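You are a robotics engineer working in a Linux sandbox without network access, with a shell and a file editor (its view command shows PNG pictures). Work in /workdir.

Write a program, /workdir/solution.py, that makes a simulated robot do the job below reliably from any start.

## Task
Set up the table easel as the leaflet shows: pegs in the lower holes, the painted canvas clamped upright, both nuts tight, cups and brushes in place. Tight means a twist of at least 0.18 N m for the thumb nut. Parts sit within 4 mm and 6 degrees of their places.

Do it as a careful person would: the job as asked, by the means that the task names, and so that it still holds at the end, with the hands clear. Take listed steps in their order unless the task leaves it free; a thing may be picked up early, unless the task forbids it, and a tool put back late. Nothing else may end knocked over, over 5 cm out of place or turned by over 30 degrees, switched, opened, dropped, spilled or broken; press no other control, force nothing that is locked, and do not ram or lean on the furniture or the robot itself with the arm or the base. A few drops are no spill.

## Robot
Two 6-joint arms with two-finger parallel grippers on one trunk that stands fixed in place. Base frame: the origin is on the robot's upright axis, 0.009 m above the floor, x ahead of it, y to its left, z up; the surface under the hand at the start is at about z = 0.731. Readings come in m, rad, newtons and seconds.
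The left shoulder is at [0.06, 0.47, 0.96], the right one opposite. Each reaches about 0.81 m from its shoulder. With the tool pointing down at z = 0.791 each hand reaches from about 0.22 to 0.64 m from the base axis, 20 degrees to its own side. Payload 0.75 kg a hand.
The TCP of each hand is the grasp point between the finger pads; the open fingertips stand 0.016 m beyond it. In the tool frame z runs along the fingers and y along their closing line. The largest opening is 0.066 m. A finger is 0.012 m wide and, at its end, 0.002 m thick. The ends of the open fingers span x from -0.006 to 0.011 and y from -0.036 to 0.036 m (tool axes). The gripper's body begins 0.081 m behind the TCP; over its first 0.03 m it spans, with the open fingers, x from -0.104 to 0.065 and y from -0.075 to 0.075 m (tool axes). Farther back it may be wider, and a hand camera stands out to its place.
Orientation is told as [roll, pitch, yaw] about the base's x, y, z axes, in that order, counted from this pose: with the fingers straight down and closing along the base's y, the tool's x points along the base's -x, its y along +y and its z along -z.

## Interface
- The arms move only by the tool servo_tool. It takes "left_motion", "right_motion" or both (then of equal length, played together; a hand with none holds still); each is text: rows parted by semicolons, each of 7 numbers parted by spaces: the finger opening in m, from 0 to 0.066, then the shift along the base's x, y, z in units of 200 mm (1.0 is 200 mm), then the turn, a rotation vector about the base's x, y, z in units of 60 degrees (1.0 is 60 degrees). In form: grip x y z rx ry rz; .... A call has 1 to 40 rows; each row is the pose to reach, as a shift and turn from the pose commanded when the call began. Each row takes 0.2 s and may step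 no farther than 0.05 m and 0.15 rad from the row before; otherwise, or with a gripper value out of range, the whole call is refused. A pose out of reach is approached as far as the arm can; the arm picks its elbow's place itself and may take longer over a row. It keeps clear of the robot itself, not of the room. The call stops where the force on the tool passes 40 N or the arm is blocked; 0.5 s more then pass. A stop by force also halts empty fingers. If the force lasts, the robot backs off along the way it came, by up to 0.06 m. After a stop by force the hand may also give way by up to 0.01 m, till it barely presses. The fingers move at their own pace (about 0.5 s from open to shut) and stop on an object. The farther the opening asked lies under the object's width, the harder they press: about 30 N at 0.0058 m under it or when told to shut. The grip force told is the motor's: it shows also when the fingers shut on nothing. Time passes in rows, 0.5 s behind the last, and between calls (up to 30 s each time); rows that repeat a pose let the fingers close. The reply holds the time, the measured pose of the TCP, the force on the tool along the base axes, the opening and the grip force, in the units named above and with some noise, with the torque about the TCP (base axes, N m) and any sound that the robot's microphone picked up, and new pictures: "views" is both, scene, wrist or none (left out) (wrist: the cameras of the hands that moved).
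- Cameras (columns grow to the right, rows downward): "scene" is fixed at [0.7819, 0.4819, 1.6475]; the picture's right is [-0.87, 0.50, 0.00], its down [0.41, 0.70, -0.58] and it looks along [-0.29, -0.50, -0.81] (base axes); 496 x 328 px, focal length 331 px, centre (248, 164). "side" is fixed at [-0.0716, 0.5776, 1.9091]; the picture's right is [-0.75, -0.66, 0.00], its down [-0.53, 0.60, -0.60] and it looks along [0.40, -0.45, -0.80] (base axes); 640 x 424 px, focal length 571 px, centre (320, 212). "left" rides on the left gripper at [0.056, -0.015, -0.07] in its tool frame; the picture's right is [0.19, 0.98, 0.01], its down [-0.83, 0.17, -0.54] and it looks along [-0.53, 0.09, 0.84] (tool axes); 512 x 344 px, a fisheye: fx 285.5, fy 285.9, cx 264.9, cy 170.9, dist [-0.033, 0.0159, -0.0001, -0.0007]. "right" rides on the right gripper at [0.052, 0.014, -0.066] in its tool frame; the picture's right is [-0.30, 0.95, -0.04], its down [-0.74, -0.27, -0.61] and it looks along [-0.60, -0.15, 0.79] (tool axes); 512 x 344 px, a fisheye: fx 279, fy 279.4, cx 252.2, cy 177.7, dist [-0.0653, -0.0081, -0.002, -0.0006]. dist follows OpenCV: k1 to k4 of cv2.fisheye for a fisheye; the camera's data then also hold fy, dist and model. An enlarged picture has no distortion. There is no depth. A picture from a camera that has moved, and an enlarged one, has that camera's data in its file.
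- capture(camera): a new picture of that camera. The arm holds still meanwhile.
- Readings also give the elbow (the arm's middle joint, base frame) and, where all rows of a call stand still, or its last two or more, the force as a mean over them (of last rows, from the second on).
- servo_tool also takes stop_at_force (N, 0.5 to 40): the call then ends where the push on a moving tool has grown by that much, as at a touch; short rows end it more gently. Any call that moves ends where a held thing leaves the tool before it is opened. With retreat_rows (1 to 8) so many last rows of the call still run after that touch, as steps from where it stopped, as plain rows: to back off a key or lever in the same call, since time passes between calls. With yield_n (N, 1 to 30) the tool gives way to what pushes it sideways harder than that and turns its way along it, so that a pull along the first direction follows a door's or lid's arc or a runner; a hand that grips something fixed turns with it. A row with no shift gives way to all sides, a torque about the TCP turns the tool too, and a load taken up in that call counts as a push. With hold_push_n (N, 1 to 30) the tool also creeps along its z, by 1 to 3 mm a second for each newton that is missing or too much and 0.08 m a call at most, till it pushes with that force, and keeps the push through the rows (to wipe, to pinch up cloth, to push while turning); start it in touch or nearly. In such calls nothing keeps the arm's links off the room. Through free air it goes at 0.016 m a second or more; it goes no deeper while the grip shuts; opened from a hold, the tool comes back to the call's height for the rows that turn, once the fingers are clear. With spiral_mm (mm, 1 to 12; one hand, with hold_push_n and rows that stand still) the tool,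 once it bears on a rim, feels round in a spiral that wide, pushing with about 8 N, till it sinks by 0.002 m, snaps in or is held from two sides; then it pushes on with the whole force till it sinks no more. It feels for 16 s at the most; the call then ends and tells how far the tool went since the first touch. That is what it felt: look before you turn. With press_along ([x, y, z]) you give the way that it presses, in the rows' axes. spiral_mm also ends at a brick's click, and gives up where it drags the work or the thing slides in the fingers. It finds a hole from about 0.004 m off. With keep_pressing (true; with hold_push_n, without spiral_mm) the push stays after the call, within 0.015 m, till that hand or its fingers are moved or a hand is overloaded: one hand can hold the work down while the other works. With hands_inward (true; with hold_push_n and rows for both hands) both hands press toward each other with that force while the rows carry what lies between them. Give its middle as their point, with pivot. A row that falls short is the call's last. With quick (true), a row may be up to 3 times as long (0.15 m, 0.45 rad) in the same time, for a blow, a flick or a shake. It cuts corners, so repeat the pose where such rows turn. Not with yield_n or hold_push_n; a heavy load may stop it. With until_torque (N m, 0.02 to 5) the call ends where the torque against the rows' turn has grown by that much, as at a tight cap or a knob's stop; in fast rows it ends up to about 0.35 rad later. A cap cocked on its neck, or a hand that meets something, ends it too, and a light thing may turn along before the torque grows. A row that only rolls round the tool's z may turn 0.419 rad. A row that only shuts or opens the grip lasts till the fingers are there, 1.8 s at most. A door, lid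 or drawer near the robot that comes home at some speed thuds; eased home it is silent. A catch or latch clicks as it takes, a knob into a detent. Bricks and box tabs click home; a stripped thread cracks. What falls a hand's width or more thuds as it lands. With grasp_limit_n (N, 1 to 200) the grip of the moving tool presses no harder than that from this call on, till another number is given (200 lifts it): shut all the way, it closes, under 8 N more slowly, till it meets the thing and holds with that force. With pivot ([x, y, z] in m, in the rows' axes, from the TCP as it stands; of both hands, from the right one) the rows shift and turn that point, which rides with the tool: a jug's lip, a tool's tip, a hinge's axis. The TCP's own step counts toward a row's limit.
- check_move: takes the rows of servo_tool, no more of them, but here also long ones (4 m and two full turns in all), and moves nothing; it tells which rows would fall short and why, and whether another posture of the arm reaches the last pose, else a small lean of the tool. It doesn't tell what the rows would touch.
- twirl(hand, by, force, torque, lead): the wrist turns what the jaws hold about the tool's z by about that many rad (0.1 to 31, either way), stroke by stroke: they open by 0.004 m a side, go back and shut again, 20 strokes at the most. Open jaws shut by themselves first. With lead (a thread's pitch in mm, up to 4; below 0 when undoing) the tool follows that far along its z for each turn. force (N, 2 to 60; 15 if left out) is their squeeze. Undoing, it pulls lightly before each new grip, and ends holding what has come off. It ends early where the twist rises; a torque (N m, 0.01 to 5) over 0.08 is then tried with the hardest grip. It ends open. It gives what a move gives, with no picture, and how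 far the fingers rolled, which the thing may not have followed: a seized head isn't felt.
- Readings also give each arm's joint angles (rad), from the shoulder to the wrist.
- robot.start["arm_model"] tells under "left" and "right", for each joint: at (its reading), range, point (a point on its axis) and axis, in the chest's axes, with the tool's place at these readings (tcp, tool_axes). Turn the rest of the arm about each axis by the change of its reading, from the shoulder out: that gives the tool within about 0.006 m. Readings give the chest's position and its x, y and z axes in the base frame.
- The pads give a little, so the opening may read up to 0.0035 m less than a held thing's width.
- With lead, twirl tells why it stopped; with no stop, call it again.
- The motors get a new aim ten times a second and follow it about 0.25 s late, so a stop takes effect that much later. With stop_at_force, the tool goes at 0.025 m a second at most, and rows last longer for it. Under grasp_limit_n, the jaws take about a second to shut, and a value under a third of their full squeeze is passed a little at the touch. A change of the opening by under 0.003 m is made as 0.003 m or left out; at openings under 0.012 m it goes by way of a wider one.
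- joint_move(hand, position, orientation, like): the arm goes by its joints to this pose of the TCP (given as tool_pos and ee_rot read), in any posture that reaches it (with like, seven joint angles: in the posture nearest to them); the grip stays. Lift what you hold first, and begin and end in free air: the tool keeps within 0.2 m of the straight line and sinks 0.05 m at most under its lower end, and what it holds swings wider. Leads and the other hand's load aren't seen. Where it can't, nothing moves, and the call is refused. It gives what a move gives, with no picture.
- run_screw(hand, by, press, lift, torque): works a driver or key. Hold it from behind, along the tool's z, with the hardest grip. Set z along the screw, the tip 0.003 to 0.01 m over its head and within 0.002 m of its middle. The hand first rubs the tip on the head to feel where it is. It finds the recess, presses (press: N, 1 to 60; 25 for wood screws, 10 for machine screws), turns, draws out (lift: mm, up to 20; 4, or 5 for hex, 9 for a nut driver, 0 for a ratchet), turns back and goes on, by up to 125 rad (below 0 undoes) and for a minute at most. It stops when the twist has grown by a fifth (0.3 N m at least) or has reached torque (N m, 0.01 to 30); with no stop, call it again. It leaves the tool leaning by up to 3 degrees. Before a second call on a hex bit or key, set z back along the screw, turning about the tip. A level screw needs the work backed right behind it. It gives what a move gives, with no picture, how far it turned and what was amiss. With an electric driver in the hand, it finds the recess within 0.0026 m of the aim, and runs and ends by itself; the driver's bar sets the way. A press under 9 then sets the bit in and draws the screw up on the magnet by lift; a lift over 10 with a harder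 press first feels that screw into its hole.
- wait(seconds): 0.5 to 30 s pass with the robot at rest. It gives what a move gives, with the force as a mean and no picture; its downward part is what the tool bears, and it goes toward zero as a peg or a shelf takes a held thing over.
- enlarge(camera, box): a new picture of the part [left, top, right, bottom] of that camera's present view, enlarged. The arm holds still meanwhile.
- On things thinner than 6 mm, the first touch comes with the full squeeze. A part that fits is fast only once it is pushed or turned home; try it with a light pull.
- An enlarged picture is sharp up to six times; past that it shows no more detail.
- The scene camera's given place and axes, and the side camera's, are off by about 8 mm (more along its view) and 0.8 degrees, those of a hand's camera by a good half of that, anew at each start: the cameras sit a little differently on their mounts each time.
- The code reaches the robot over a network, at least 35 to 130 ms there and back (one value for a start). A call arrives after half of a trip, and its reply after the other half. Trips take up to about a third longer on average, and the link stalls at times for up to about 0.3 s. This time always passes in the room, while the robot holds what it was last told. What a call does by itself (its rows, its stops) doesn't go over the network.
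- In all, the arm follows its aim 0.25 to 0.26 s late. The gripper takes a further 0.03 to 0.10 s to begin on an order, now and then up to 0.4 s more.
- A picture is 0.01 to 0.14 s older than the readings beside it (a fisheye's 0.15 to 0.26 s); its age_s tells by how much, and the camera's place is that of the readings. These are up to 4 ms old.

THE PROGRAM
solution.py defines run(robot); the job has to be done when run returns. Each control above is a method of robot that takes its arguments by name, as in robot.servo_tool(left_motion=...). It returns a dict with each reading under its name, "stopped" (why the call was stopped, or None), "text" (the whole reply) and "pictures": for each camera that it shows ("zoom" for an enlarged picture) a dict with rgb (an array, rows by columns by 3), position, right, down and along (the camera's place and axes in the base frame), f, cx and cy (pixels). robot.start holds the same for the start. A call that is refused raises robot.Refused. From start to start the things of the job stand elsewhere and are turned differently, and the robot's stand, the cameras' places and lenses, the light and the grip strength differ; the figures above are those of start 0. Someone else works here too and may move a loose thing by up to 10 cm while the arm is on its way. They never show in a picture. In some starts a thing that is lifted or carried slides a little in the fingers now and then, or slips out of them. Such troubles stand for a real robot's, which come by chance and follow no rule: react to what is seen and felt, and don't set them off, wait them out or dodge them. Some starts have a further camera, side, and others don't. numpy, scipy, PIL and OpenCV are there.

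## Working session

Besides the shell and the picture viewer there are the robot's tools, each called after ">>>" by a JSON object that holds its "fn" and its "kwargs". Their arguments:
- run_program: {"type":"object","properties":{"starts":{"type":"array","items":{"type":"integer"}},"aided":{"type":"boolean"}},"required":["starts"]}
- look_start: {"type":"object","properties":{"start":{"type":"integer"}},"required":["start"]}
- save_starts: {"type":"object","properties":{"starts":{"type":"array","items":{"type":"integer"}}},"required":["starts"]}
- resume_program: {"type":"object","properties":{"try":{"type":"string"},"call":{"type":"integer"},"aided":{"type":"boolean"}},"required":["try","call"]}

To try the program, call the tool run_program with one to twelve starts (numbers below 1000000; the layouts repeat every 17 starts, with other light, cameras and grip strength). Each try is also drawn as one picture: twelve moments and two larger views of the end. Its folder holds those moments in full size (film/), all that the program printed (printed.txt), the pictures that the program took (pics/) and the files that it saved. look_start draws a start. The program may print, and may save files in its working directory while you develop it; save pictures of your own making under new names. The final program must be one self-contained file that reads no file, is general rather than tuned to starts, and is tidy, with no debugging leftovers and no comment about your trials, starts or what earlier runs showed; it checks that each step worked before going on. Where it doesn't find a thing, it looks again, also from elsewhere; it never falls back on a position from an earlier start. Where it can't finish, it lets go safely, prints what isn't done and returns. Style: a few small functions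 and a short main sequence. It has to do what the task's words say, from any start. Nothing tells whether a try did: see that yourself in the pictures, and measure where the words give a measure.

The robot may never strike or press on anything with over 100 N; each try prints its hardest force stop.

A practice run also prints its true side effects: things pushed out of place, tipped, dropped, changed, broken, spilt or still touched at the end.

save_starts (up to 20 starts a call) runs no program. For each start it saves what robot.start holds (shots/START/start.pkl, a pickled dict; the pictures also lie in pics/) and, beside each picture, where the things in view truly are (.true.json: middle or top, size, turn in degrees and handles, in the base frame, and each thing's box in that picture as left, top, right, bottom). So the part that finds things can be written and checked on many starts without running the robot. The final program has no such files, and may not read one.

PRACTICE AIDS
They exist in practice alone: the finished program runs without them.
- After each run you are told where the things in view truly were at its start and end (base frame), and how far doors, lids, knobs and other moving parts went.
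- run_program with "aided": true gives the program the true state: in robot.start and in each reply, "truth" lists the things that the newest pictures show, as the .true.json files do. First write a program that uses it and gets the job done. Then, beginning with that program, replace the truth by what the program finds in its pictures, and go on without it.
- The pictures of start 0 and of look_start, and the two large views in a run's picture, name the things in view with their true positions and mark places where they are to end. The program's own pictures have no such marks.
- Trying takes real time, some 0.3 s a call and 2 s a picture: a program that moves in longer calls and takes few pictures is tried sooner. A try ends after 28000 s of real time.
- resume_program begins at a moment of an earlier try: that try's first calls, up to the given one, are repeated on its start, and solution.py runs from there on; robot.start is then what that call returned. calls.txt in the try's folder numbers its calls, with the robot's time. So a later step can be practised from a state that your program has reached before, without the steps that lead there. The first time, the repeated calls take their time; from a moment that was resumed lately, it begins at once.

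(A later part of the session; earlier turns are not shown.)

```bash
cd /workdir && grep -h "PEGS end" runs/072_start133/log.txt; cat src/b_parts.py; cat src/h_skills.py
```

```text
PEGS end blu [-323,13,40]/0 cro [-1,1,43]/10 cup [-415,122,10]/0 cup [-113,143,20]/0 bas [0,4,8]/0 upr [-60,0,119]/10 upr [60,1,119]/10 gre [-244,-36,26]/0 hea [0,1,219]/10 can [2,-15,129]/13 led [0,-9,76]/6 nut [-60,0,233]/10 nut [59,1,233]/10 cla [-1,-5,183]/13 yel [-182,-19,24]/0 [1166 t2071 cpu26]


# ---------------------------------------------------------------- the kit (mm)
# A part's frame: x along the easel toward its brush end, y toward its back, z up from the part's foot.

FEET, PLATE, SOCKET_FLOOR, SOCKET_HEIGHT = 1.3, 20.2, 2.6, 38
SOCKETS = [pose(np.array([x, -5.6, PLATE]) * MM, turn(-X * 10 * DEG)) for x in (-60, 60)]
CUP_PLACES = [(-122, -35), (-122, 35)]
BRUSH_PLACES = {"yellow brush": (126, -46), "green brush": (126, 0), "blue brush": (126, 46)}
CUP_DEPTH, BRUSH_DEPTH = 13, 14
PEG_HOLES, SHOULDER, STUD_TIP, CANVAS_EDGE = (59, 99), 212.2, 235, 74.8
LIP_END = np.array([79, -21, 21.4]) * MM
THREAD = 5.5 * MM               # a nut's way from where it is set on to the head rail


def base_shape():
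    shape = Shape().block((-148, -75, 0), (148, 75, PLATE), gap=5)
    socket = Shape().prism([(-16.8, -3), (16.8, 3), (16.8, SOCKET_HEIGHT), (-16.8, SOCKET_HEIGHT)], -18.85, 18.85, 3)
    socket.solid((-18.85, -16.8, 0), (18.85, 16.8, SOCKET_HEIGHT)).slot(0, 0, SOCKET_HEIGHT, 18.2, 14.1)
    for place in SOCKETS:
        shape.join(socket, place)
    for place in CUP_PLACES:
        shape.ring((*place, PLATE), 17.0, dark=True, count=40)
    for place in BRUSH_PLACES.values():
        shape.ring((*place, PLATE), 5.9, dark=True)
    return shape


def upright_shape():
    shape = Shape().block((-8.9, -6.9, 2), (8.9, 6.9, 204.5), 3).rod(SHOULDER, STUD_TIP, 3, gap=1.5)
    shape.solid((-6.6, -4.5, 204.5), (6.6, 4.5, SHOULDER))
    shape.slot(0, 0, SHOULDER, 13.2, 9, dark=False).ring((0, 0, STUD_TIP), 2, wall=True, count=10)
    for height in PEG_HOLES:
        for side in (1, -1):
            shape.ring((0, 6.9 * side, height), 2.9, Y * side, dark=True)
    return shape


def rail_shape(section, solids, holes_at):
    shape = Shape().prism(section, -87.8, 87.8, 3)
    for y0, y1, z0, z1 in solids:
        shape.solid((-87.8, y0, z0), (87.8, y1, z1))
    for x in (-60, 60):
        shape.slot(x, holes_at, solids[0][2], 19.6, 15.6, -Z).slot(x, holes_at, solids[0][3], 19.6, 15.6)
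    return shape


def head_rail_shape():
    shape = Shape().block((-77.9, -10.9, 0), (77.9, 10.9, 11.9), 3)
    for x in (-60, 60):
        shape.ring((x, 0, 0), 4.45, -Z, dark=True).ring((x, 0, 11.9), 4.45, dark=True)
    return shape


def peg_shape():
    shape = Shape().rod(0, 16, 3, gap=1).rod(16, 34, 7, gap=1).coloured((0.55, 0.02), 3, 21, 28)
    return shape.ring((0, 0, 0), 2.5, -Z, True, count=10).ring((0, 0, 16), 7, -Z, True).ring((0, 0, 34), 5.5, Z, True)


def nut_shape():
    corners = [(13.5 * np.cos(angle), 13.5 * np.sin(angle)) for angle in np.arange(12) * 30 * DEG]
    shape = Shape().join(Shape().prism(corners, 4, 15, 4), pose(axes=turn(-Y * 90 * DEG)))
    shape.coloured((0.08, 0.45), 8, 14).ring((0, 0, 0), 3.3, -Z, dark=True)
    return shape.ring((0, 0, 15), 3.3, dark=True).solid((-13.3, -13.3, 0), (13.3, 13.3, 15), (0.7, 0.7, 1))


def cup_shape():
    shape = Shape().rod(0, 38, 16.8).ring((0, 0, 0.7), 16.3, -Z, True, count=40)
    shape.ring((0, 0, 1.3), 15.7, count=40).blunt = 0.8 * MM
    shape.cores = [(flat_pose(0, 0, 19 * MM, angle) @ pose(X * 15.9 * MM), np.array([0.5, 4.5, 19]) * MM)
                   for angle in np.arange(12) * 30 * DEG]
    return shape.ring((0, 0, 38), 17.4, Z, True, count=40).coloured((-0.15, -0.23), 9, 35)


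def brush_shape(height, radius, tint):
    shape = Shape().rod(0, height - 36, 6).rod(height - 29, height - 13, radius).ring((0, 0, 0.5), 5.5, -Z, True)
    shape.ring((0, 0, height - 36), 6, -Z, True).ring((0, 0, height), radius + 0.6, Z, True)
    shape.coloured(tint, 1, *range(21, height - 36, 14))
    return shape.solid((-radius, -radius, height - 36), (radius, radius, height), (0.7, 0.7, 1))


def holders_shape():
    """The square holders that are fixed on the project mat: x away from the robot, z up from its face."""
    shape = Shape()
    for x, ys, half in ((125, (100, -40), (15, 17)), (35, (-210, -275, -340), (14, 14)), (-135, (-200, -255), (11, 11))):
        for y in ys:
            shape.block((*np.subtract((x, y), half), 0), (*np.add((x, y), half), 12), 6)
    return shape


BASE, HOLDERS = base_shape(), holders_shape()
MAT = holders_shape().block((-170, -400, -6), (170, 400, 0), 8).block((121, -358, 0), (149, -192, 12), 10)
SHAPES = {
    "upright": upright_shape(),
    "cross rail": rail_shape([(-14, 0), (14, 0), (14, 13.9), (-14, 13.9)], [(-14, 14, 0, 13.9)], 0),
    "ledge": rail_shape([(-24, 0), (24, 0), (24, 13.9), (-14, 13.9), (-14, 20.8), (-24, 20.8)],
                        [(-24, 24, 0, 13.9), (-24, -14, 0, 20.8)], 10),
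    "clamp": rail_shape([(-22.4, 0), (-16.4, 0), (-16.4, 6), (16.5, 6), (16.5, 0), (22.4, 0), (22.4, 19.9), (-22.4, 19.9)],
                        [(-22.4, 22.4, 6, 19.9), (-22.4, -16.4, 0, 8), (16.5, 22.4, 0, 8)], 6.5),
    "head rail": head_rail_shape(),
    "peg": peg_shape(),
    "canvas": Shape().block((-CANVAS_EDGE, -6, 0), (CANVAS_EDGE, 6, 100), 3).coloured((-0.12, -0.17), (60, 0), 98),
    "nut": nut_shape(),
    "cup": cup_shape(),
    "yellow brush": brush_shape(101, 5, (0.14, 0.55)),
    "green brush": brush_shape(111, 6.5, (-0.5, 0.25)),
    "blue brush": brush_shape(121, 8, (-0.36, -0.52)),
}


# ---------------------------------------------------------------- handling

IN_HAND = [0.003, 0.001, 0.003, 0.003, 0.15, 0.003]
SHIFT_ONLY = [0.002] * 3 + [0.002] * 3
GRIP_FORCE = {"cup": 15, "canvas": 25}
LOOSE_GRIP = 7                  # a tighter one may wedge an upright in its holder
SIDEWAYS = [mm(size, 0, 0) for size in (6, -6, 13, -13)]
SLIDES = SIDEWAYS + [mm(0, 0, size) for size in (6, -6, 13, -13)]
PROBES = {"upright": 2, "canvas": 2, "peg": 4}      # tries at a seat before looking anew: these parts may swivel in the fingers
LEAD_INS = {"cross rail": 34, "ledge": 34, "clamp": 40}         # these are not pressed before they are past the shoulders
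PUSH = 0.06                     # how far a part is swept at a time
EMPTY = 3 * MM                  # shut fingers that are nearer than this hold nothing


def round_point(centre, radius):
    return centre + np.vstack([np.eye(3), -np.eye(3)]) * radius


def update(bench, part, views, spread, passable=1, **options):
    """Fit a part anew. It stays as it was known if the views show next to nothing of it, or give a passable fit only."""
    fit = bench.refit(part, views, spread, **options)
    if fit.support > 0.5:
        part.pose = fit.pose
    elif fit.count > 25 and fit.merit < passable:
        raise Trouble(f"the {part.name} is not where it should be")


def search_hold(bench, part):
    """Look at the whole of a held part, in case that it has slid or swivelled far in the fingers."""
    pad = inverse(part.local) @ pose(PAD)
    swivels = pad @ hinge(1, np.arange(-36, 37, 9) * DEG) @ inverse(pad)
    drops = np.arange(-0.009, min(part.shape.rows[:, 2].max() - pad[2, 3], 0.07), 0.009)
    views = bench.look_twice(bench.other(part.holder), np.vstack([part.corners(margin) for margin in (0, 0.005, 0.035)]), [part])
    fit = bench.refit(part, views, np.multiply(IN_HAND, (4, 1, 4, 1, 2, 1)), part.pose @ pad, 8 * MM,
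                      slides=[swivel @ pose(-Z * drop) for swivel in swivels for drop in drops])
    if fit.support > 0.6:
        part.pose = fit.pose


def update_hold(bench, part, views):
    """See how a part sits in the fingers, in which it may have slid. If that stays unclear, lay it down to take it anew."""
    arm = part.holder
    check_hold(arm, part)
    if part.failures > 1 and part.name not in SMALL:
        search_hold(bench, part)
    try:
        update(bench, part, views + [arm.picture()], IN_HAND, about=arm.pose @ pose(PAD), tries=24, slides=SLIDES)
    except Trouble:
        if part.failures > 1:
            lay_down(bench, arm, part)
            part.tumbled = True
        raise


def holds(arm, width):
    return width - 0.005 < arm.reading("width") < width + 0.01


def take(bench, arm, part, grip, at):
    """Close the fingers on a part. at is the pose that it has in this grip."""
    turned = inverse(part.pose) @ at
    arm.opening = grip.opening
    if part.holder not in bench.arms:
        bench.park(bench.other(arm))
    bench.go(arm, arm.solve(at @ grip.tool @ STAND_OFF))
    update(bench, part, [bench.zoom(arm, part.corners(0.012))], [0.002] * 3 + [0.012] * 3, passable=0.44, tries=4)
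    shift = carry(inverse(at @ grip.tool) @ part.pose @ turned @ grip.tool, PAD) - PAD
    goal = at @ grip.tool @ pose(np.clip(shift / MM, (-1.5, -3, -1), (1.5, 3, 1)) * MM)
    arm.slide(shifted(goal @ pose(-Z * 0.004), Z * MM))
    arm.settle(goal, goal[:3, 2], PAD, 0.8 * MM, tries=4)
    giver, force = part.holder, GRIP_FORCE.get(part.name, 200)
    arm.grip(0, grasp_limit_n=LOOSE_GRIP if part.name == "upright" and not giver else force)
    if not holds(arm, grip.width) or not (giver in bench.arms or lift(arm, shifted(goal, part.way_out()), force)):
        let_go(arm, grip.opening)
        raise Trouble(f"the fingers did not get the {part.name}")
    part.holder, part.local, part.seat = arm, inverse(grip.tool), None
    if giver in bench.arms:
        let_go(giver)
        bench.park(giver)
    check_hold(arm, part)


def lift(arm, goal, force):
    """Tells whether what the hand holds came free."""
    arm.slide(goal)
    arm.grip(0, grasp_limit_n=force)
    return norm(twist_to(arm.pose, goal)[:3]) < 0.015


def let_go(arm, opening=None):
    arm.relax()
    arm.grip(opening or min(float(arm.reading("width")) + RELEASE + 1 * MM, WIDE_OPEN))
    arm.slide(arm.pose @ STAND_OFF)


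def empty_handed(arm):
    return arm.opening > 0 or arm.reading("width") < EMPTY


def check_hold(arm, part):
    if empty_handed(arm):
        raise Trouble(f"the {part.name} has slipped from the fingers")


def line_up(bench, arm, part, seat, at):
    """Bring the part before its seat, and let the other hand's camera measure the one against the other."""
    other = bench.other(arm)
    at = inverse(bench.base.pose) @ at
    bench.find_base(other)
    at = bench.base.pose @ at
    bench.park(other)
    poised = shifted(at, seat.pose[:3, :3] @ seat.hover)
    bench.go(arm, arm.solve(poised @ inverse(part.local)))
    mouth = seat.pose @ pose(Z * (seat.depth + 0.008))
    points = np.vstack([round_point(carry(mouth, (x, 0, 0)), 0.028) for x in ((-0.06, 0.06) if part.name in RAILS + ("canvas",) else (0,))])
    views = bench.look_twice(other, points, [part] + [thing for thing in bench.things if thing.name == seat.mark_name])
    update_hold(bench, part, views)
    slip = twist_to(poised, part.pose)
    if abs(slip[:3] @ seat.pose[:3, 2]) > 0.012 or norm(np.cross(slip[3:], seat.pose[:3, 2])) > 8 * DEG:
        raise Trouble(f"the {part.name} has moved too far in the fingers for this plan")
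    views.append(bench.zoom(arm, points))
    bench.register(views, seat, part)
    update(bench, part, views, SHIFT_ONLY, reach=3 * MM)
    bench.park(other)
    return at


class Descent:
    """A held part's way into its seat. Places are told in the seat's axes, from where the part is to end."""

    def __init__(self, arm, part, seat, at):
        self.arm, self.part, self.seat, self.at = arm, part, seat, at
        self.axes, self.width = seat.pose[:3, :3], arm.reading("width")

    @property
    def place(self):
        return (self.part.pose[:3, 3] - self.at[:3, 3]) @ self.axes

    @property
    def entered(self):
        return self.seat.depth - self.place[2]

    def tool(self, aside, height):
        return shifted(self.at, self.axes @ np.r_[aside, height]) @ inverse(self.part.local)

    def move(self, aside, height, force=0, step=0.004):
        self.arm.bear(-self.axes[:, 2] * force, self.part.pose[:3, 3])
        self.arm.slide(self.tool(aside, height), step)
        if not holds(self.arm, self.width):     # the fingers may have slid off onto something else
            let_go(self.arm)
        check_hold(self.arm, self.part)
        return self.place[2]

    def poise(self, aside, height):
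        """Tells whether the part got there unhindered."""
        self.move(aside, height + 4 * MM)
        self.arm.settle(self.tool(aside, height), -self.axes[:, 2], self.part.local[:3, 3], 0.45 * self.seat.play)
        return self.place[2] < height + 3 * MM

    def sink(self, aside, force=0):
        """Go down in stages for as long as the part follows. Tells whether it got to the bottom."""
        while self.place[2] > -1 * MM:
            before = self.place[2]
            stage = 0.016 if 0.02 < before < self.seat.depth - 0.03 else 0.007
            height = np.clip(before - stage, -4 * MM, self.seat.depth - 4 * MM)
            if before - self.move(aside, height, force) < 2 * MM or self.entered < 1.5 * MM:
                break
        return self.place[2] < min(3 * MM, 1.5 * MM + self.seat.depth / 4) or not self.seat.depth

    def run(self):
        """Where the part catches, lift it a little and try to one side."""
        height = self.seat.depth
        for aside in search_pattern(self.seat.play, PROBES.get(self.part.name, 7), 137 * self.part.failures):
            if not self.poise(aside, height + 3 * MM) and self.seat.depth:
                break
            for force in self.seat.forces:
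                if self.sink(aside, force):
                    return
                if self.entered < LEAD_INS.get(self.part.name, 5) * MM:
                    break
            height = self.place[2] if self.entered > 5 * MM else self.seat.depth
        self.move(self.place[:2], self.seat.depth + 5 * MM, step=0.01)
        self.move(self.seat.hover[:2], self.seat.hover[2])
        raise Trouble(f"the {self.part.name} sticks")


def search_pattern(step, count, start=0):
    """Places in a plane: the middle, then round it."""
    angles = (start + np.array([0, 120, 240, 180, 300, 60][:count - 1])) * DEG
    return np.vstack([(0, 0), step * np.c_[np.cos(angles), np.sin(angles)]])


def set_down(bench, arm, part, seat, at):
    if seat.depth:
        at = line_up(bench, arm, part, seat, at)
    else:
        bench.go(arm, arm.solve(shifted(at, seat.hover) @ inverse(part.local)))
    Descent(arm, part, seat, at).run()
    part.holder, part.local, part.seat = seat.holder, seat.local, seat
    let_go(arm)


def misplacement(bench, arm, part, seat):
    """How far the part is seen to lie from its seat, in the seat's axes."""
    guesses = dict(slides=SIDEWAYS) if part.fitted else dict(slides=SLIDES, tries=16)
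    for enough in (0.66, 0.58, 0.5):
        views = bench.look_twice(arm, part.corners(0.018), [part])
        bench.register(views, seat, part)
        fit = bench.refit(part, views, LOOSE, **guesses)
        if fit.support > enough:
            part.pose = fit.pose
            return carry(inverse(seat.pose), fit.pose[:3, 3])
        bench.find_base(arm)
    bench.lose(part)
    raise Trouble(f"the {part.name} has not stayed in its place")


def confirm(bench, arm, part, seat):
    """See that the part is in its seat. If it seems not to be, the base may have shifted."""
    for last in (False, True):
        misplacement(bench, arm, part, seat)
        if seat.bears(part):
            part.local = seat.local
            return
        seen = part.pose
        bench.find_base(arm)
        part.pose = seen if last else seat.pose
    raise Trouble(f"the {part.name} does not sit right")


def lay_down(bench, arm, part, away_from=Z):
    """Put a held part on a free spot of the mat within easy reach, standing as usual if the hand can do that."""
    obstacles, above = bench.round_about(part), pose(Z * 0.04)
    turns = hinge(2, bench.chance.permutation(12) * 30 * DEG)
    spots = sorted(bench.free_spots(part)[::4], key=lambda spot: (norm(spot - away_from) < 0.14, norm(spot - arm.shoulder) > 0.53))
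    choices = np.vstack([pose(spot) @ turns @ lie @ spin for lie in lies(part.name) for spin in spins(part.name, 4) for spot in spots])
    choices = choices[obstacles.gap(placed(shape_beads(part.shape), pose(Z * 0.016) @ choices)) > 8 * MM]
    tools = choices @ inverse(part.local)
    series = pose(Z * 3 * MM) @ np.stack([above @ tools, tools, tools @ STAND_OFF], 1)
    costs = strain(arm, series, obstacles, arm.reading("width") + ROOM)
    if not np.isfinite(costs).any():
        raise Trouble(f"there is no room to lay the {part.name} down")
    tool = tools[np.maximum(costs, 1.2).argmin()]
    bench.go(arm, arm.solve(above @ tool))
    arm.slide(shifted(tool, Z * 8 * MM))
    arm.slide(shifted(tool, -Z * MM), 0.003)
    part.pass_to(None)
    let_go(arm)


def move_aside(bench, thing, place):
    """Move a loose thing away from a place. Tells whether a hand could do that."""
    options = []
    for arm in bench.arms:
        grips = usable_grips(arm, thing.name, thing.fallen)
        options += [(cost + grip.cost, arm, grip, inverse(thing.pose) @ at)
                    for grip, cost, at in zip(grips, *pick_costs(arm, grips, thing, bench.round_about(thing)))]
    cost, arm, grip, turned = min(options, key=lambda option: option[0])
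    if np.isfinite(cost):
        locate(bench, thing)
        take(bench, arm, thing, grip, thing.pose @ turned)
        lay_down(bench, arm, thing, place)
    return np.isfinite(cost)


def pushes(bench, part, count=5000):
    """Series of tool poses that push a part along the table, and how poor a place each brings it to."""
    spheres, chance = placed(shape_beads(part.shape), part.pose), bench.chance
    steps = hinge(2, np.arange(24) * 15 * DEG)[:, :, 0] * PUSH
    swept = spheres + (0, 0, 0.012, 0) + steps[:, None, None] * np.array([0.25, 0.5, 0.75, 1])[:, None, None]
    ends = carry(part.pose, part.shape.middle) + steps[:, :3]
    room = Obstacles([thing for thing in bench.things if thing is not part]).gap(swept[:, -1])
    far = cdist(ends, [arm.shoulder for arm in bench.arms]).min(1)
    costs = 40 * (np.maximum(far, 0.5) - np.minimum(room, 0.06) - 3 * np.minimum(carry(inverse(bench.mat.pose), ends)[:, 0], -0.1))
    costs[bench.round_about(part).gap(swept).min(1) < 0] += 5
    way, touch = chance.integers(24, size=count), chance.choice(spheres[:, :3], count)
    tools = np.tile(np.eye(4), (count, 1, 1))
    tools[:, :3, :3] = facing(chance.normal(size=(count, 3)) * (0.8, 0.8, 0) - Z, chance.normal(size=(count, 3)))
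    tools[:, :3, 3] = touch - tools[:, :3, :3] @ PAD
    tools[:, 2, 3] = carry(part.pose, part.shape.rows[:, :3])[:, 2].min() + 4 * MM - (tools[:, 2, :3] @ FINGERTIP.T).min(1)
    series = np.stack([tools] * 5, 1)
    series[..., :3, 3] += steps[way, None, :3] * np.array([[-0.5], [-0.5], [0.2], [0.9], [0.8]]) + np.outer([1, 0, 0, 0, 1], Z * 0.04)
    clear = Obstacles([part]).gap(placed(hand_beads(bench.arms[0], 0), series[:, 1])) > 4 * MM
    return series[clear], (costs[way] + 400 * abs(np.cross(ends[way] - touch, steps[way, :3])[:, 2]))[clear]


def sweep(bench, part):
    """With shut fingers, push a part toward more room and easier reach. Tells whether a hand could do that."""
    series, costs = pushes(bench, part)
    costs = costs + [strain(arm, series, bench.round_about(part), 0) for arm in bench.arms]
    if not np.isfinite(costs).any():
        return False
    side, best = np.unravel_index(costs.argmin(), costs.shape)
    arm, tools = bench.arms[side], series[best]
    bench.park(bench.other(arm))
    arm.grip(0)
    bench.go(arm, arm.solve(tools[0]))
    for tool in tools[1:]:
        arm.slide(tool, 0.005)
    part.pose = shifted(part.pose, PUSH * unit(tools[3, :3, 3] - tools[2, :3, 3]))
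    arm.opening = WIDE_OPEN / 2
    return True


def make_room(bench, part):
    """Get a part that is hard to take to a better place, or move the loose thing that stands most in the way."""
    def gap(thing):
        return Obstacles([thing]).gap(np.r_[place + Z * 0.08, 0][None])

    place = part.pose[:3, 3]
    if part.fallen and (move_aside(bench, part, place) or sweep(bench, part)):
        return
    loose = [thing for thing in bench.things if not thing.holder and thing not in (part, bench.base) and gap(thing) < 0.09]
    if not any(move_aside(bench, thing, place) for thing in sorted(loose, key=gap)) and (part.holder or not sweep(bench, part)):
        raise Trouble(f"no hand can get the {part.name} to its place")


def recover(bench):
    """After a mishap, take note of what the hands have lost."""
    for arm in bench.arms:
        if empty_handed(arm):
            for part in bench.loads(arm):
                bench.lose(part)
            arm.opening = arm.opening or WIDE_OPEN / 2


def fetch(bench, part, seat):
    """Take the part, and pass it on or set it down and take it anew, till a hand holds it fit for its seat."""
    for attempt in range(9):
        if part.holder not in bench.arms:
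            locate(bench, part)
        plan = Plan(bench, part, seat)
        arm, grip = plan.holds[plan.first]
        goal, at = plan.moves.get(plan.first, (None, None))
        if np.isinf(plan.cost) and part.holder in bench.arms:
            lay_down(bench, part.holder, part)
        elif np.isinf(plan.cost) or part.fallen and plan.cost > 9 + 2 * attempt:
            make_room(bench, part)
        elif part.holder is not arm:
            take(bench, arm, part, grip, plan.picks[plan.first])
        elif goal is seat:
            return arm, at
        elif isinstance(goal, Seat):
            set_down(bench, arm, part, goal, at)
        else:
            taker, grip = plan.holds[goal]
            bench.park(taker)
            bench.go(arm, arm.solve(at @ inverse(part.local)))
            update_hold(bench, part, bench.look_twice(taker, part.corners(0.012), [part]))
            take(bench, taker, part, grip, part.pose)
    raise Trouble(f"the {part.name} won't sit right in the hand")
```

```bash
cd /workdir && cat src/f_bench.py; cat tmp/h1.py tmp/h2.py; ls runs/070_start133 | head -40; cat tools/sum.sh
```

```text
# ---------------------------------------------------------------- the bench

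class Trouble(Exception):
    """A step did not work out."""


TABLE_GUESS = 0.742
OVERVIEWS = [((0.36, 0.10, 0.42), (0.40, 0.0)), ((0.30, 0.08, 0.40), (0.33, -0.03)), ((0.38, 0.16, 0.40), (0.46, 0.03))]


def slab(low, high, at=np.eye(4)):
    return Thing("furniture", Shape().solid(np.divide(low, MM), np.divide(high, MM)), at)


def surroundings(mat):
    """What stands round the mat: the table, the wall, a cloth and the leaflet."""
    return [slab((-0.21, -0.7, -0.3), (0.7, 0.9, -0.006), mat), slab((-0.8, -1, -0.3), (0.7, -0.65, 1), mat),
            slab((0.16, -0.7, -0.1), (0.45, -0.42, 0.1), mat),
            slab((0, -0.2, -0.1), (0.2, 0.27, 0.31), mat @ hinge(1, 25 * DEG, (0.185, 0, -0.006)))]


class Seat(Thing):
    """Where a part goes on the base. It comes down its own z by depth (mm); mark is what it has to meet."""

    def __init__(self, name, base, at, depth, mark=BASE, play=2.5, leans=(0,), aside=0, forces=(0, 10)):
        super().__init__(name, SHAPES[name], at)
        self.holder, self.depth, self.mark, self.play, self.leans = base, depth * MM, mark, play * MM, np.array(leans) * DEG
        self.mark_name, self.forces = "base" if mark is BASE else "upright", forces
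        self.seat, self.hover = self, np.array([0, -aside, depth + 14]) * MM
        self.risk = 4 if name == "peg" and not depth else 2     # of setting a part down here on its way

    def bears(self, part):
        """Whether the part lies in this seat."""
        limits = np.array({"canvas": (3.5, 4.5, 4), "peg": (4.5, 4.5, 2.5)}.get(part.name, (4.5, 4.5, 3.5))) * MM
        there = inverse(self.pose) @ part.pose
        there[2, 3] -= np.clip(there[2, 3], -THREAD * (part.name == "nut"), 0)
        return (abs(there[:3, 3]) < limits).all() and there[2, 2] > np.cos(6 * DEG)


def mm(x, y, z, axes=None):
    return pose(np.array([x, y, z]) * MM, axes)


def leaflet_steps(base):
    feet = [socket @ mm(0, 0, SOCKET_FLOOR) for socket in SOCKETS]
    middle = feet[0] @ mm(60, 0, 0)
    posts = [Shape().join(SHAPES["upright"], foot) for foot in feet]
    both = Shape().join(posts[0], np.eye(4)).join(posts[1], np.eye(4))
    peg = mm(0, 9, PEG_HOLES[0], turn(X * 90 * DEG))
    return [*(Seat("upright", base, foot, 33.7, play=1.4, forces=(0, 10, 22)) for foot in feet),
            Seat("cross rail", base, middle @ mm(0, 0, 35.4), STUD_TIP - 35.4, both),
            *(Seat("peg", base, foot @ peg, 16, post, play=1.4, forces=(0,)) for foot, post in zip(feet, posts)),
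            Seat("ledge", base, middle @ mm(0, -10, 65.5), STUD_TIP - 65.5, both),
            Seat("canvas", base, middle @ mm(0, -15.2, 78.5), 7, both, leans=(2, 6, 10), aside=10, forces=(0,)),
            Seat("clamp", base, middle @ mm(0, -6.5, 172.5), STUD_TIP - 172.5, both),
            Seat("head rail", base, middle @ mm(0, 0, SHOULDER), STUD_TIP - SHOULDER, both),
            *(Seat("nut", base, foot @ mm(0, 0, STUD_TIP - 4), 4, post, play=1.4, forces=(0,)) for foot, post in zip(feet, posts)),
            *(Seat("cup", base, mm(*place, PLATE - CUP_DEPTH), CUP_DEPTH, play=1.4) for place in CUP_PLACES),
            *(Seat(name, base, mm(*place, PLATE - BRUSH_DEPTH), BRUSH_DEPTH, play=1.4) for name, place in BRUSH_PLACES.items())]


class Bench:
    """Both arms and what is known of the things before them."""

    def __init__(self, robot):
        reply = dict(robot.start)
        self.arms = [Arm(robot, name, reply) for name in ("left", "right")]
        self.floor = TABLE_GUESS
        self.unexplored = [slab((0.2, -1, 0), (1, 1, self.floor + 0.15)), slab((0.5, -1, 0), (1, 1, self.floor + 0.26)),
                           slab((0.15, -1, 0), (1, -0.56, 2))]
        self.furniture = [slab((-0.3, -0.7, 0), (0.175, 0.7, 0.838)), slab((-0.3, -0.7, 0), (0.13, 0.7, 1))]
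        self.base, self.mat = Thing("base", BASE, np.eye(4)), None
        self.things, self.sightings, self.last_seen = [], [], {}
        self.chance, self.mishaps = np.random.default_rng(0), (Trouble, robot.Refused)

    def other(self, arm):
        return self.arms[arm is self.arms[0]]

    def arm_for(self, thing):
        """The arm on a thing's side, with the other one out of its way."""
        arm = self.arms[int(thing.pose[1, 3] < 0)]
        self.park(self.other(arm))
        return arm

    def loads(self, arm):
        return [thing for thing in self.things if thing.holder is arm]

    def fitted(self, name):
        return next(thing for thing in self.things if thing.name == name and thing.fitted)

    def lose(self, part):
        self.last_seen[part.name] = carry(part.pose, part.shape.middle)
        self.things.remove(part)

    def hand(self, arm):
        """Spheres that fill the hand and what it holds."""
        loads = [placed(shape_beads(thing.shape), thing.local) for thing in self.loads(arm)]
        return np.vstack([hand_beads(arm, arm.opening)] + loads)

    def body(self, arm):
        return arm_beads(arm, arm.joints, hand_beads(arm, arm.reading("width")))

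    def obstacles(self, arm):
        things = [thing for thing in self.things if thing.holder is not arm]
        return Obstacles(things + self.furniture + self.unexplored, self.body(self.other(arm)))

    def round_about(self, *parts):
        return Obstacles([thing for thing in self.things if thing not in parts] + self.furniture)

    def free_spots(self, part):
        """Places on the mat away from everything but the part, the roomiest first."""
        spots = carry(self.mat.pose, np.mgrid[-150:151:15, -375:376:15, 0:1].reshape(3, -1).T * MM)
        room = Obstacles([thing for thing in self.things if thing is not part]).gap(np.insert(spots + Z * 0.03, 3, 0, 1)[:, None])
        level = cdist(spots, carry(self.mat.pose, MAT.rows[MAT.rows[:, 2] > 0.01, :3])).min(1) > 0.03
        return spots[[k for k in np.argsort(-room) if level[k] and room[k] > 0.035]]

    def stands(self, part):
        """Places where a small part can be set down to be taken anew."""
        if part.name not in SMALL:
            return []
        holes = [Seat("peg", self.base, mm(*place, PLATE - BRUSH_DEPTH), BRUSH_DEPTH) for place in BRUSH_PLACES.values() if part.name == "peg"]
        plate = [Seat(part.name, self.base, mm(x, y, PLATE), 0) for x in (0, -78, 90) for y in (-56, 56)]
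        spots = self.free_spots(part)
        mat = [Seat(part.name, None, pose(spot), 0) for y in (0, -0.15, 0.15) for spot in spots[abs(spots[:, 1] - y) < 0.08][:1]]
        return holes + plate + mat

    def go(self, arm, goal):
        """Move through free air. A load is kept back from the table's edge if that can be done."""
        obstacles, hand = self.obstacles(arm), self.hand(arm)

        def gaps(joints, loads=()):
            over_mat = [inverse(self.mat.pose) @ arm.tool_at(joints) @ load.local @ pose(load.shape.middle) for load in loads]
            return np.stack([obstacles.gap(arm_beads(arm, joints, hand))] + [at[:, 0, 3] + 0.13 for at in over_mat], 1)

        path = route(arm, goal, functools.partial(gaps, loads=self.loads(arm)), self.chance) or route(arm, goal, gaps, self.chance)
        if not path or not arm.travel(path):
            raise Trouble(f"the {arm.name} arm did not get through")

    def park(self, arm):
        joints = arm.solve(pose((0.27, 0.04 + 0.48 * arm.side, self.floor + 0.34), TOOL_DOWN))
        if abs(joints - arm.joints).max() > 0.3:
            self.go(arm, joints)

    def overview(self, arm):
        """Wide pictures of the middle of the table, from high up."""
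        self.park(self.other(arm))
        views = []
        for eye, target in OVERVIEWS:
            mirror, up = np.array([1, arm.side, 1]), Z * self.floor
            self.go(arm, arm.solve(sighting_pose(arm, eye * mirror + up, np.r_[target, 0] * mirror + up)))
            views.append(arm.picture())
        return views

    def zoom(self, arm, points):
        arm.lens.pose = arm.pose @ arm.mount
        view = arm.picture(box_around(arm.lens, points))
        for sphere in self.body(self.other(arm)):
            radius = 1.2 * view.focus[0] * sphere[3] / norm(sphere[:3] - view.pose[:3, 3])
            cv2.circle(view.free, np.clip(view.pixels(sphere[:3]), -9999, 9999).astype(int).tolist(), int(radius), 0, -1)
        if self.mat:
            self.balance(view)
        return view

    def balance(self, view):
        """Take the mat's colour, as this camera shows it, as the view's measure for colours."""
        places = carry(self.mat.pose, np.mgrid[-160:161:8, -390:391:8, 0:1].reshape(3, -1).T * MM)
        pixels = view.pixels(places[Obstacles(self.things).gap(np.insert(places, 3, 0, 1)[:, None]) > 0.015])
        pixels = pixels[view.shows(pixels)]
        if len(pixels) > 300:
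            view.arm.casts.append(np.median(chroma(sample(view.blurred(1), pixels)), 0))
        view.cast = np.median(view.arm.casts or [view.cast], 0)

    def look(self, arm, points, subjects=(), earlier=(), steep=0.4):
        """An enlarged picture of some points, from a place with a free sight that differs from the earlier views'."""
        target, count = points.mean(0), 6000
        outward = unit(self.chance.normal(size=(count, 3)) + 2 * steep * Z)
        far = 0.13 + 0.26 * self.chance.uniform(size=count) ** 2
        eyes = target + outward * (far[:, None] + 0.4 * norm(np.ptp(points, axis=0)))
        joints = arm.solve(sighting_pose(arm, eyes, target, self.chance.uniform(-np.pi, np.pi, count)))
        cost = norm((joints - arm.joints) * (1, 1, 1, 0.4, 0.5, 0.3)) + 25 * np.maximum(far - 0.2, 0)
        cost += 8 * np.maximum(steep - outward[:, 2], 0) / (1.4 - steep)
        for view in earlier:
            cost += 4 * (outward @ unit(view.pose[:3, 3] - target)) ** 4
        near = np.flatnonzero(leeway(joints) > 0.08)
        near = near[cost[near].argsort()]
        near = near[self.obstacles(arm).gap(arm_beads(arm, joints[near], self.hand(arm))) > 0.025][:120]
        if not len(near):
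            raise Trouble(f"the {arm.name} camera has no place to look from")
        rays = points[:, None] + np.geomspace(0.06, 1, 16)[:, None] * (eyes[near, None, None] - points[:, None])
        covers = Obstacles([thing for thing in self.things if thing not in subjects] + self.furniture, self.body(self.other(arm)))
        hidden = (covers.gap(np.insert(rays, 3, 0, -1)) < 2 * MM).mean(1)
        self.go(arm, joints[near[(cost[near] + 6 * hidden).argmin()]])
        return self.zoom(arm, points)

    def look_twice(self, arm, points, subjects):
        first = self.look(arm, points, subjects)
        return [first, self.look(arm, points, subjects, [first])]

    def refit(self, thing, views, spread, about=None, reach=5 * MM, tries=1, slides=()):
        """Fit a thing anew in some views, with the other things as what may hide it.

        Further guesses come from the slides (poses in its own frame) and, while the fit is poor, from chance."""
        covers = [(other.shape, other.pose) for other in self.things
                  if other is not thing and norm(other.pose[:3, 3] - thing.pose[:3, 3]) < 0.3] + [(MAT, shifted(self.mat.pose, -Z * 2 * MM))]
        about = thing.pose if about is None else about
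        fit_from = functools.partial(Fit, views, thing.shape, spread=spread, frame=about, covers=covers, reach=reach, slack=1)

        def worth(fit):
            return fit.merit - 0.01 * norm(twist_to(np.eye(4), inverse(about) @ fit.pose @ inverse(thing.pose) @ about) / spread)

        best = max((fit_from(thing.pose @ slide) for slide in [np.eye(4), *slides]), key=worth)
        for attempt in range(1, tries):
            if best.support > 0.76:
                break
            start, share = (thing.pose, 1) if attempt % 2 else (best.pose, 0.5)
            step = self.chance.normal(size=6) * spread * 1.5 * (self.chance.uniform(size=6) < share)
            guess = about @ nudged(np.eye(4), step) @ inverse(about) @ start
            best = max(best, fit_from(fit_from(guess, reach=2 * reach).pose), key=worth)
        return best

    def register(self, views, seat, part):
        """Shift the views' cameras so that each sees the seat's mark just where the model has it."""
        covers = [(thing.shape, thing.pose) for thing in self.things if thing is part or thing.name != seat.mark_name]
        for view in views:
            fit = Fit([view], seat.mark, self.base.pose, [0.002, 0.002, 0.0005] + [1e-4] * 3, view.pose, covers, 4 * MM)
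            if fit.support > 0.4:
                view.pose = shifted(view.pose, self.base.pose[:3, 3] - fit.pose[:3, 3])
            trust = fit.knowledge[:3, :3] * (fit.support > 0.4) + np.eye(3) / (1.5 * MM) ** 2
            view.doubt = np.linalg.inv(trust) + np.eye(3) * (np.interp(fit.support, (0.4, 0.75), (1.2, 0.3)) * MM) ** 2

    def find_base(self, arm):
        """Make sure where the base stands now."""
        for attempt in range(3):
            view = self.look(arm, self.base.corners(0.02 + 0.04 * attempt) * (1, 1, 0) + Z * (self.floor + 0.03), [self.base])
            fit = self.refit(self.base, [view], ON_TABLE)
            if fit.support < 0.6:
                found = search_base(view, self.base.pose[:3, 3], 0.13, yaw_of(self.base.pose) + np.arange(-30, 31, 2) * DEG)
                self.base.pose = flat_pose(*found.pose[:2, 3], self.base.pose[2, 3], yaw_of(found.pose))
                fit = self.refit(self.base, [view], ON_TABLE)
            if fit.support > 0.6:
                self.base.pose = fit.pose
                return
        raise Trouble("the base is not to be seen")

    def sight_base(self, view, span):
        """Fit the base in a view and keep the result for the calibration."""
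        fit = search_base(view, self.base.pose[:3, 3], span, yaw_of(self.base.pose) + np.arange(-6, 7, 2) * DEG)
        if fit.support > 0.62 and fit.count > 330:
            self.sightings.append((view, inverse(view.pose) @ fit.pose, fit.knowledge))

    def calibrate(self):
        self.base.pose = calibrate(self.arms, self.sightings, self.base.pose)
        self.floor = self.base.pose[2, 3] - FEET * MM
        for view, _, _ in self.sightings:
            view.pose = view.arm.camera_for(view.told_joints)

    def varied_postures(self, arm, count):
        """Postures that differ as much as they can and all show the base."""
        chance, target = np.random.default_rng(1), carry(self.base.pose, (0, 0, 0.03))
        tools = [sighting_pose(arm, target + unit(chance.normal(size=3) * 0.8 + Z) * chance.uniform(0.28, 0.33),
                               target + self.base.pose[:3, 0] * chance.uniform(-0.04, 0.04), chance.uniform(-np.pi, np.pi))
                 for _ in range(1500)]
        joints = arm.solve([tool for tool in tools if tool[2, 2] < -0.3])
        joints = joints[leeway(joints) > 0.1]
        joints = joints[self.obstacles(arm).gap(arm_beads(arm, joints, self.hand(arm))) > 0.04]
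        chosen, weights = [arm.joints], (2, 2, 2, 1, 1.5, 0.5)
        for _ in range(count):
            chosen.append(joints[cdist(joints * weights, np.array(chosen) * weights).min(1).argmax()])
        return sorted(chosen[1:], key=lambda q: q[5])

    def survey(self):
        """Find the base, and calibrate the arms by looking at it from many sides."""
        views = self.overview(self.arms[0]) + self.overview(self.arms[1])
        fit = max((search_base(view, np.array([0.45, 0, self.floor]), 0.25, np.arange(0, 360, 3) * DEG)
                   for view in views[::2]), key=lambda fit: fit.support ** 2 * min(fit.count, 600))
        self.base.pose = fit.pose
        for view in views:
            self.sight_base(view, 0.06)
        self.calibrate()
        corners = np.array([(x, y, 0.02) for x in (-0.15, 0.15) for y in (-0.08, 0.08)])
        for arm in self.arms[::-1]:
            self.park(self.other(arm))
            for joints in self.varied_postures(arm, 5):
                self.go(arm, joints)
                self.sight_base(self.zoom(arm, carry(self.base.pose, corners)), 0.03)
                self.calibrate()
        self.furnish([view for view, _, _ in self.sightings])

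    def furnish(self, views):
        fit = search_mat(views, np.r_[self.base.pose[:2, 3], self.floor])
        if fit.support < 0.4:
            raise Trouble("the project board is not to be seen")
        self.mat, self.things = Thing("mat", MAT, fit.pose), [self.base]
        self.furniture = [self.mat] + self.furniture + surroundings(fit.pose)
        self.unexplored = [slab((-0.2, -0.6, 0), (0.4, 0.5, 0.125), fit.pose), slab((0.02, -0.2, 0), (0.4, 0.25, 0.24), fit.pose)]
        for view in views * 2:
            self.balance(view)

    def scan(self, places):
        """Overlapping pictures of the table round some places, from above."""
        views = []
        for place in sorted(places, key=lambda place: -place[1]):
            square = slab((-0.11, -0.11, 0), (0.11, 0.11, 0), pose((*place, self.floor + 0.02)))
            views.append(self.look(self.arm_for(square), square.corners(0), self.things + self.furniture, views[-1:], steep=0.93))
        return views
exec(open('/workdir/tools/lib.py').read())
os.chdir('/workdir/tmp'); exec(open('/workdir/tools/dev_common.py').read()+open('/workdir/tools/dev_setup.py').read())
def bench_at(d,tag):
    S=pickle.load(open(f'{d}/state_{tag}.pkl','rb')); b=Bench(fake(0))
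    for a,s in zip(b.arms,S['arms']): a.__dict__.update(s)
    load_state(b,S); return b
if __name__=='__main__':
  for d in sorted(glob.glob('/workdir/runs/066_*')+glob.glob('/workdir/runs/068_*')):
    for k in (9,10):
        b=bench_at(d,f'n{k}'); seat=leaflet_steps(b.base)[k]
        nut=min((t for t in b.things if t.name=='nut'),key=lambda t:norm(t.pose[:3,3]-seat.pose[:3,3]))
        w=Winder(b,nut,seat.pose@pose(-Z*THREAD)); arm=b.other(w.arm); ledge=b.fitted('ledge')
        ob=b.round_about(ledge); ob.spheres=w.room; L=ledge.pose[:3,:3]
        spot=min(carry(ledge.pose,LIP_ENDS),key=lambda e:norm(e-arm.shoulder)); way=-L[:,2]; out=[]
        for dev in (10,20,35):
            n=6000; x=unit(L[:,1]*b.chance.choice([-1,1],n)[:,None]+b.chance.normal(size=(n,3))*dev*DEG*.6)
            z=unit(way+b.chance.normal(size=(n,3))*.8); z=unit(z-x*(x*z).sum(1)[:,None]); axes=facing(z,x)
            axes=axes[(axes[:,:,2]@way>.3)&(abs(axes[:,:,0]@L[:,1])>np.cos(dev*DEG))]
            tools=np.tile(np.eye(4),(len(axes),1,1)); tools[:,:3,:3]=axes; tools[:,:3,3]=spot-axes@FINGERTIP.mean(0)
            series=np.stack([pose(-way*.018)@tools@STAND_OFF,pose(-way*.018)@tools,tools],1)
            c=strain(arm,series,ob,0); i=c.argmin(); out.append(f'{dev}: {c[i]:.2f} z{(axes[i,:,2]@L).round(2)} x{(axes[i,:,0]@L).round(2)}')
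        print(d[-3:],k,arm.name,'end',np.sign(carry(inverse(ledge.pose),spot)[0]),*out,flush=True)
import sys; sys.path.insert(0,'/workdir/tmp')
from h1 import *
for d in sorted(glob.glob('/workdir/runs/066_*')+glob.glob('/workdir/runs/068_*')):
    out=[]
    for k in (9,10):
        b=bench_at(d,f'n{k}'); seat=leaflet_steps(b.base)[k]
        nut=min((t for t in b.things if t.name=='nut'),key=lambda t:norm(t.pose[:3,3]-seat.pose[:3,3]))
        w=Winder(b,nut,seat.pose@pose(-Z*THREAD)); arm=b.other(w.arm); ledge=b.fitted('ledge')
        ob=b.round_about(ledge,b.fitted('canvas')); ob.spheres=w.room; L=ledge.pose[:3,:3]@turn(X*12*DEG); end=np.sign(carry(inverse(ledge.pose),arm.shoulder)[0])
        for inw in (0,4*MM):
            c,(be,on)=touches(arm,carry(ledge.pose,(LIP_END-X*inw)*(end,1,1)),-L[:,2],L[:,1],ob)
            out.append(f'{arm.name[0]} {c:.2f} {np.arccos(-on[:3,2]@L[:,2])/DEG:.0f} lee{leeway(arm.solve(on)):.2f} |')
    b=bench_at(d,'end' if d[-3:]!='108' else 's15'); cv=b.fitted('canvas'); H=leaflet_steps(b.base)[6].pose
    for side in (-1,1):
        c,(be,on)=min((touches(a,carry(H,(side*.075,0,.05)),-side*H[:3,0],H[:3,1],b.round_about(cv)) for a in b.arms),key=lambda o:o[0])
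        out.append(f'cv {c:.2f} {np.arcsin(-on[:3,2]@H[:3,2])/DEG:.0f}')
    print(d[-3:],*out,flush=True)
calls.txt
film
film.png
fit001.pkl
fit003.pkl
fit004.pkl
fit006.pkl
fit007.pkl
fit008.pkl
fit010.pkl
fit011.pkl
fit013.pkl
fit014.pkl
fit016.pkl
fit017.pkl
fit018.pkl
fit020.pkl
fit021.pkl
fit023.pkl
fit025.pkl
fit027.pkl
fit028.pkl
fit030.pkl
fit031.pkl
fit033.pkl
fit034.pkl
fit035.pkl
fit037.pkl
fit038.pkl
fit039.pkl
fit041.pkl
fit042.pkl
fit044.pkl
fit045.pkl
fit047.pkl
fit048.pkl
fit050.pkl
fit051.pkl
fit053.pkl
fit066.pkl
#!/bin/bash
for d in /workdir/runs/$1_*; do echo "== $(basename $d) $(tail -2 $d/printed.txt | tr '\n' ' ' | cut -c1-200)"; grep -h "TROUBLE\|CALL\|Error" $d/log.txt | sed "s/'_run_module_as_main', //; s/'_run_code', //; s/'<module>', //; s/'run', //; s/'install', //; s/'//g" | cut -c1-${2:-150} | head -${3:-12}; done
```

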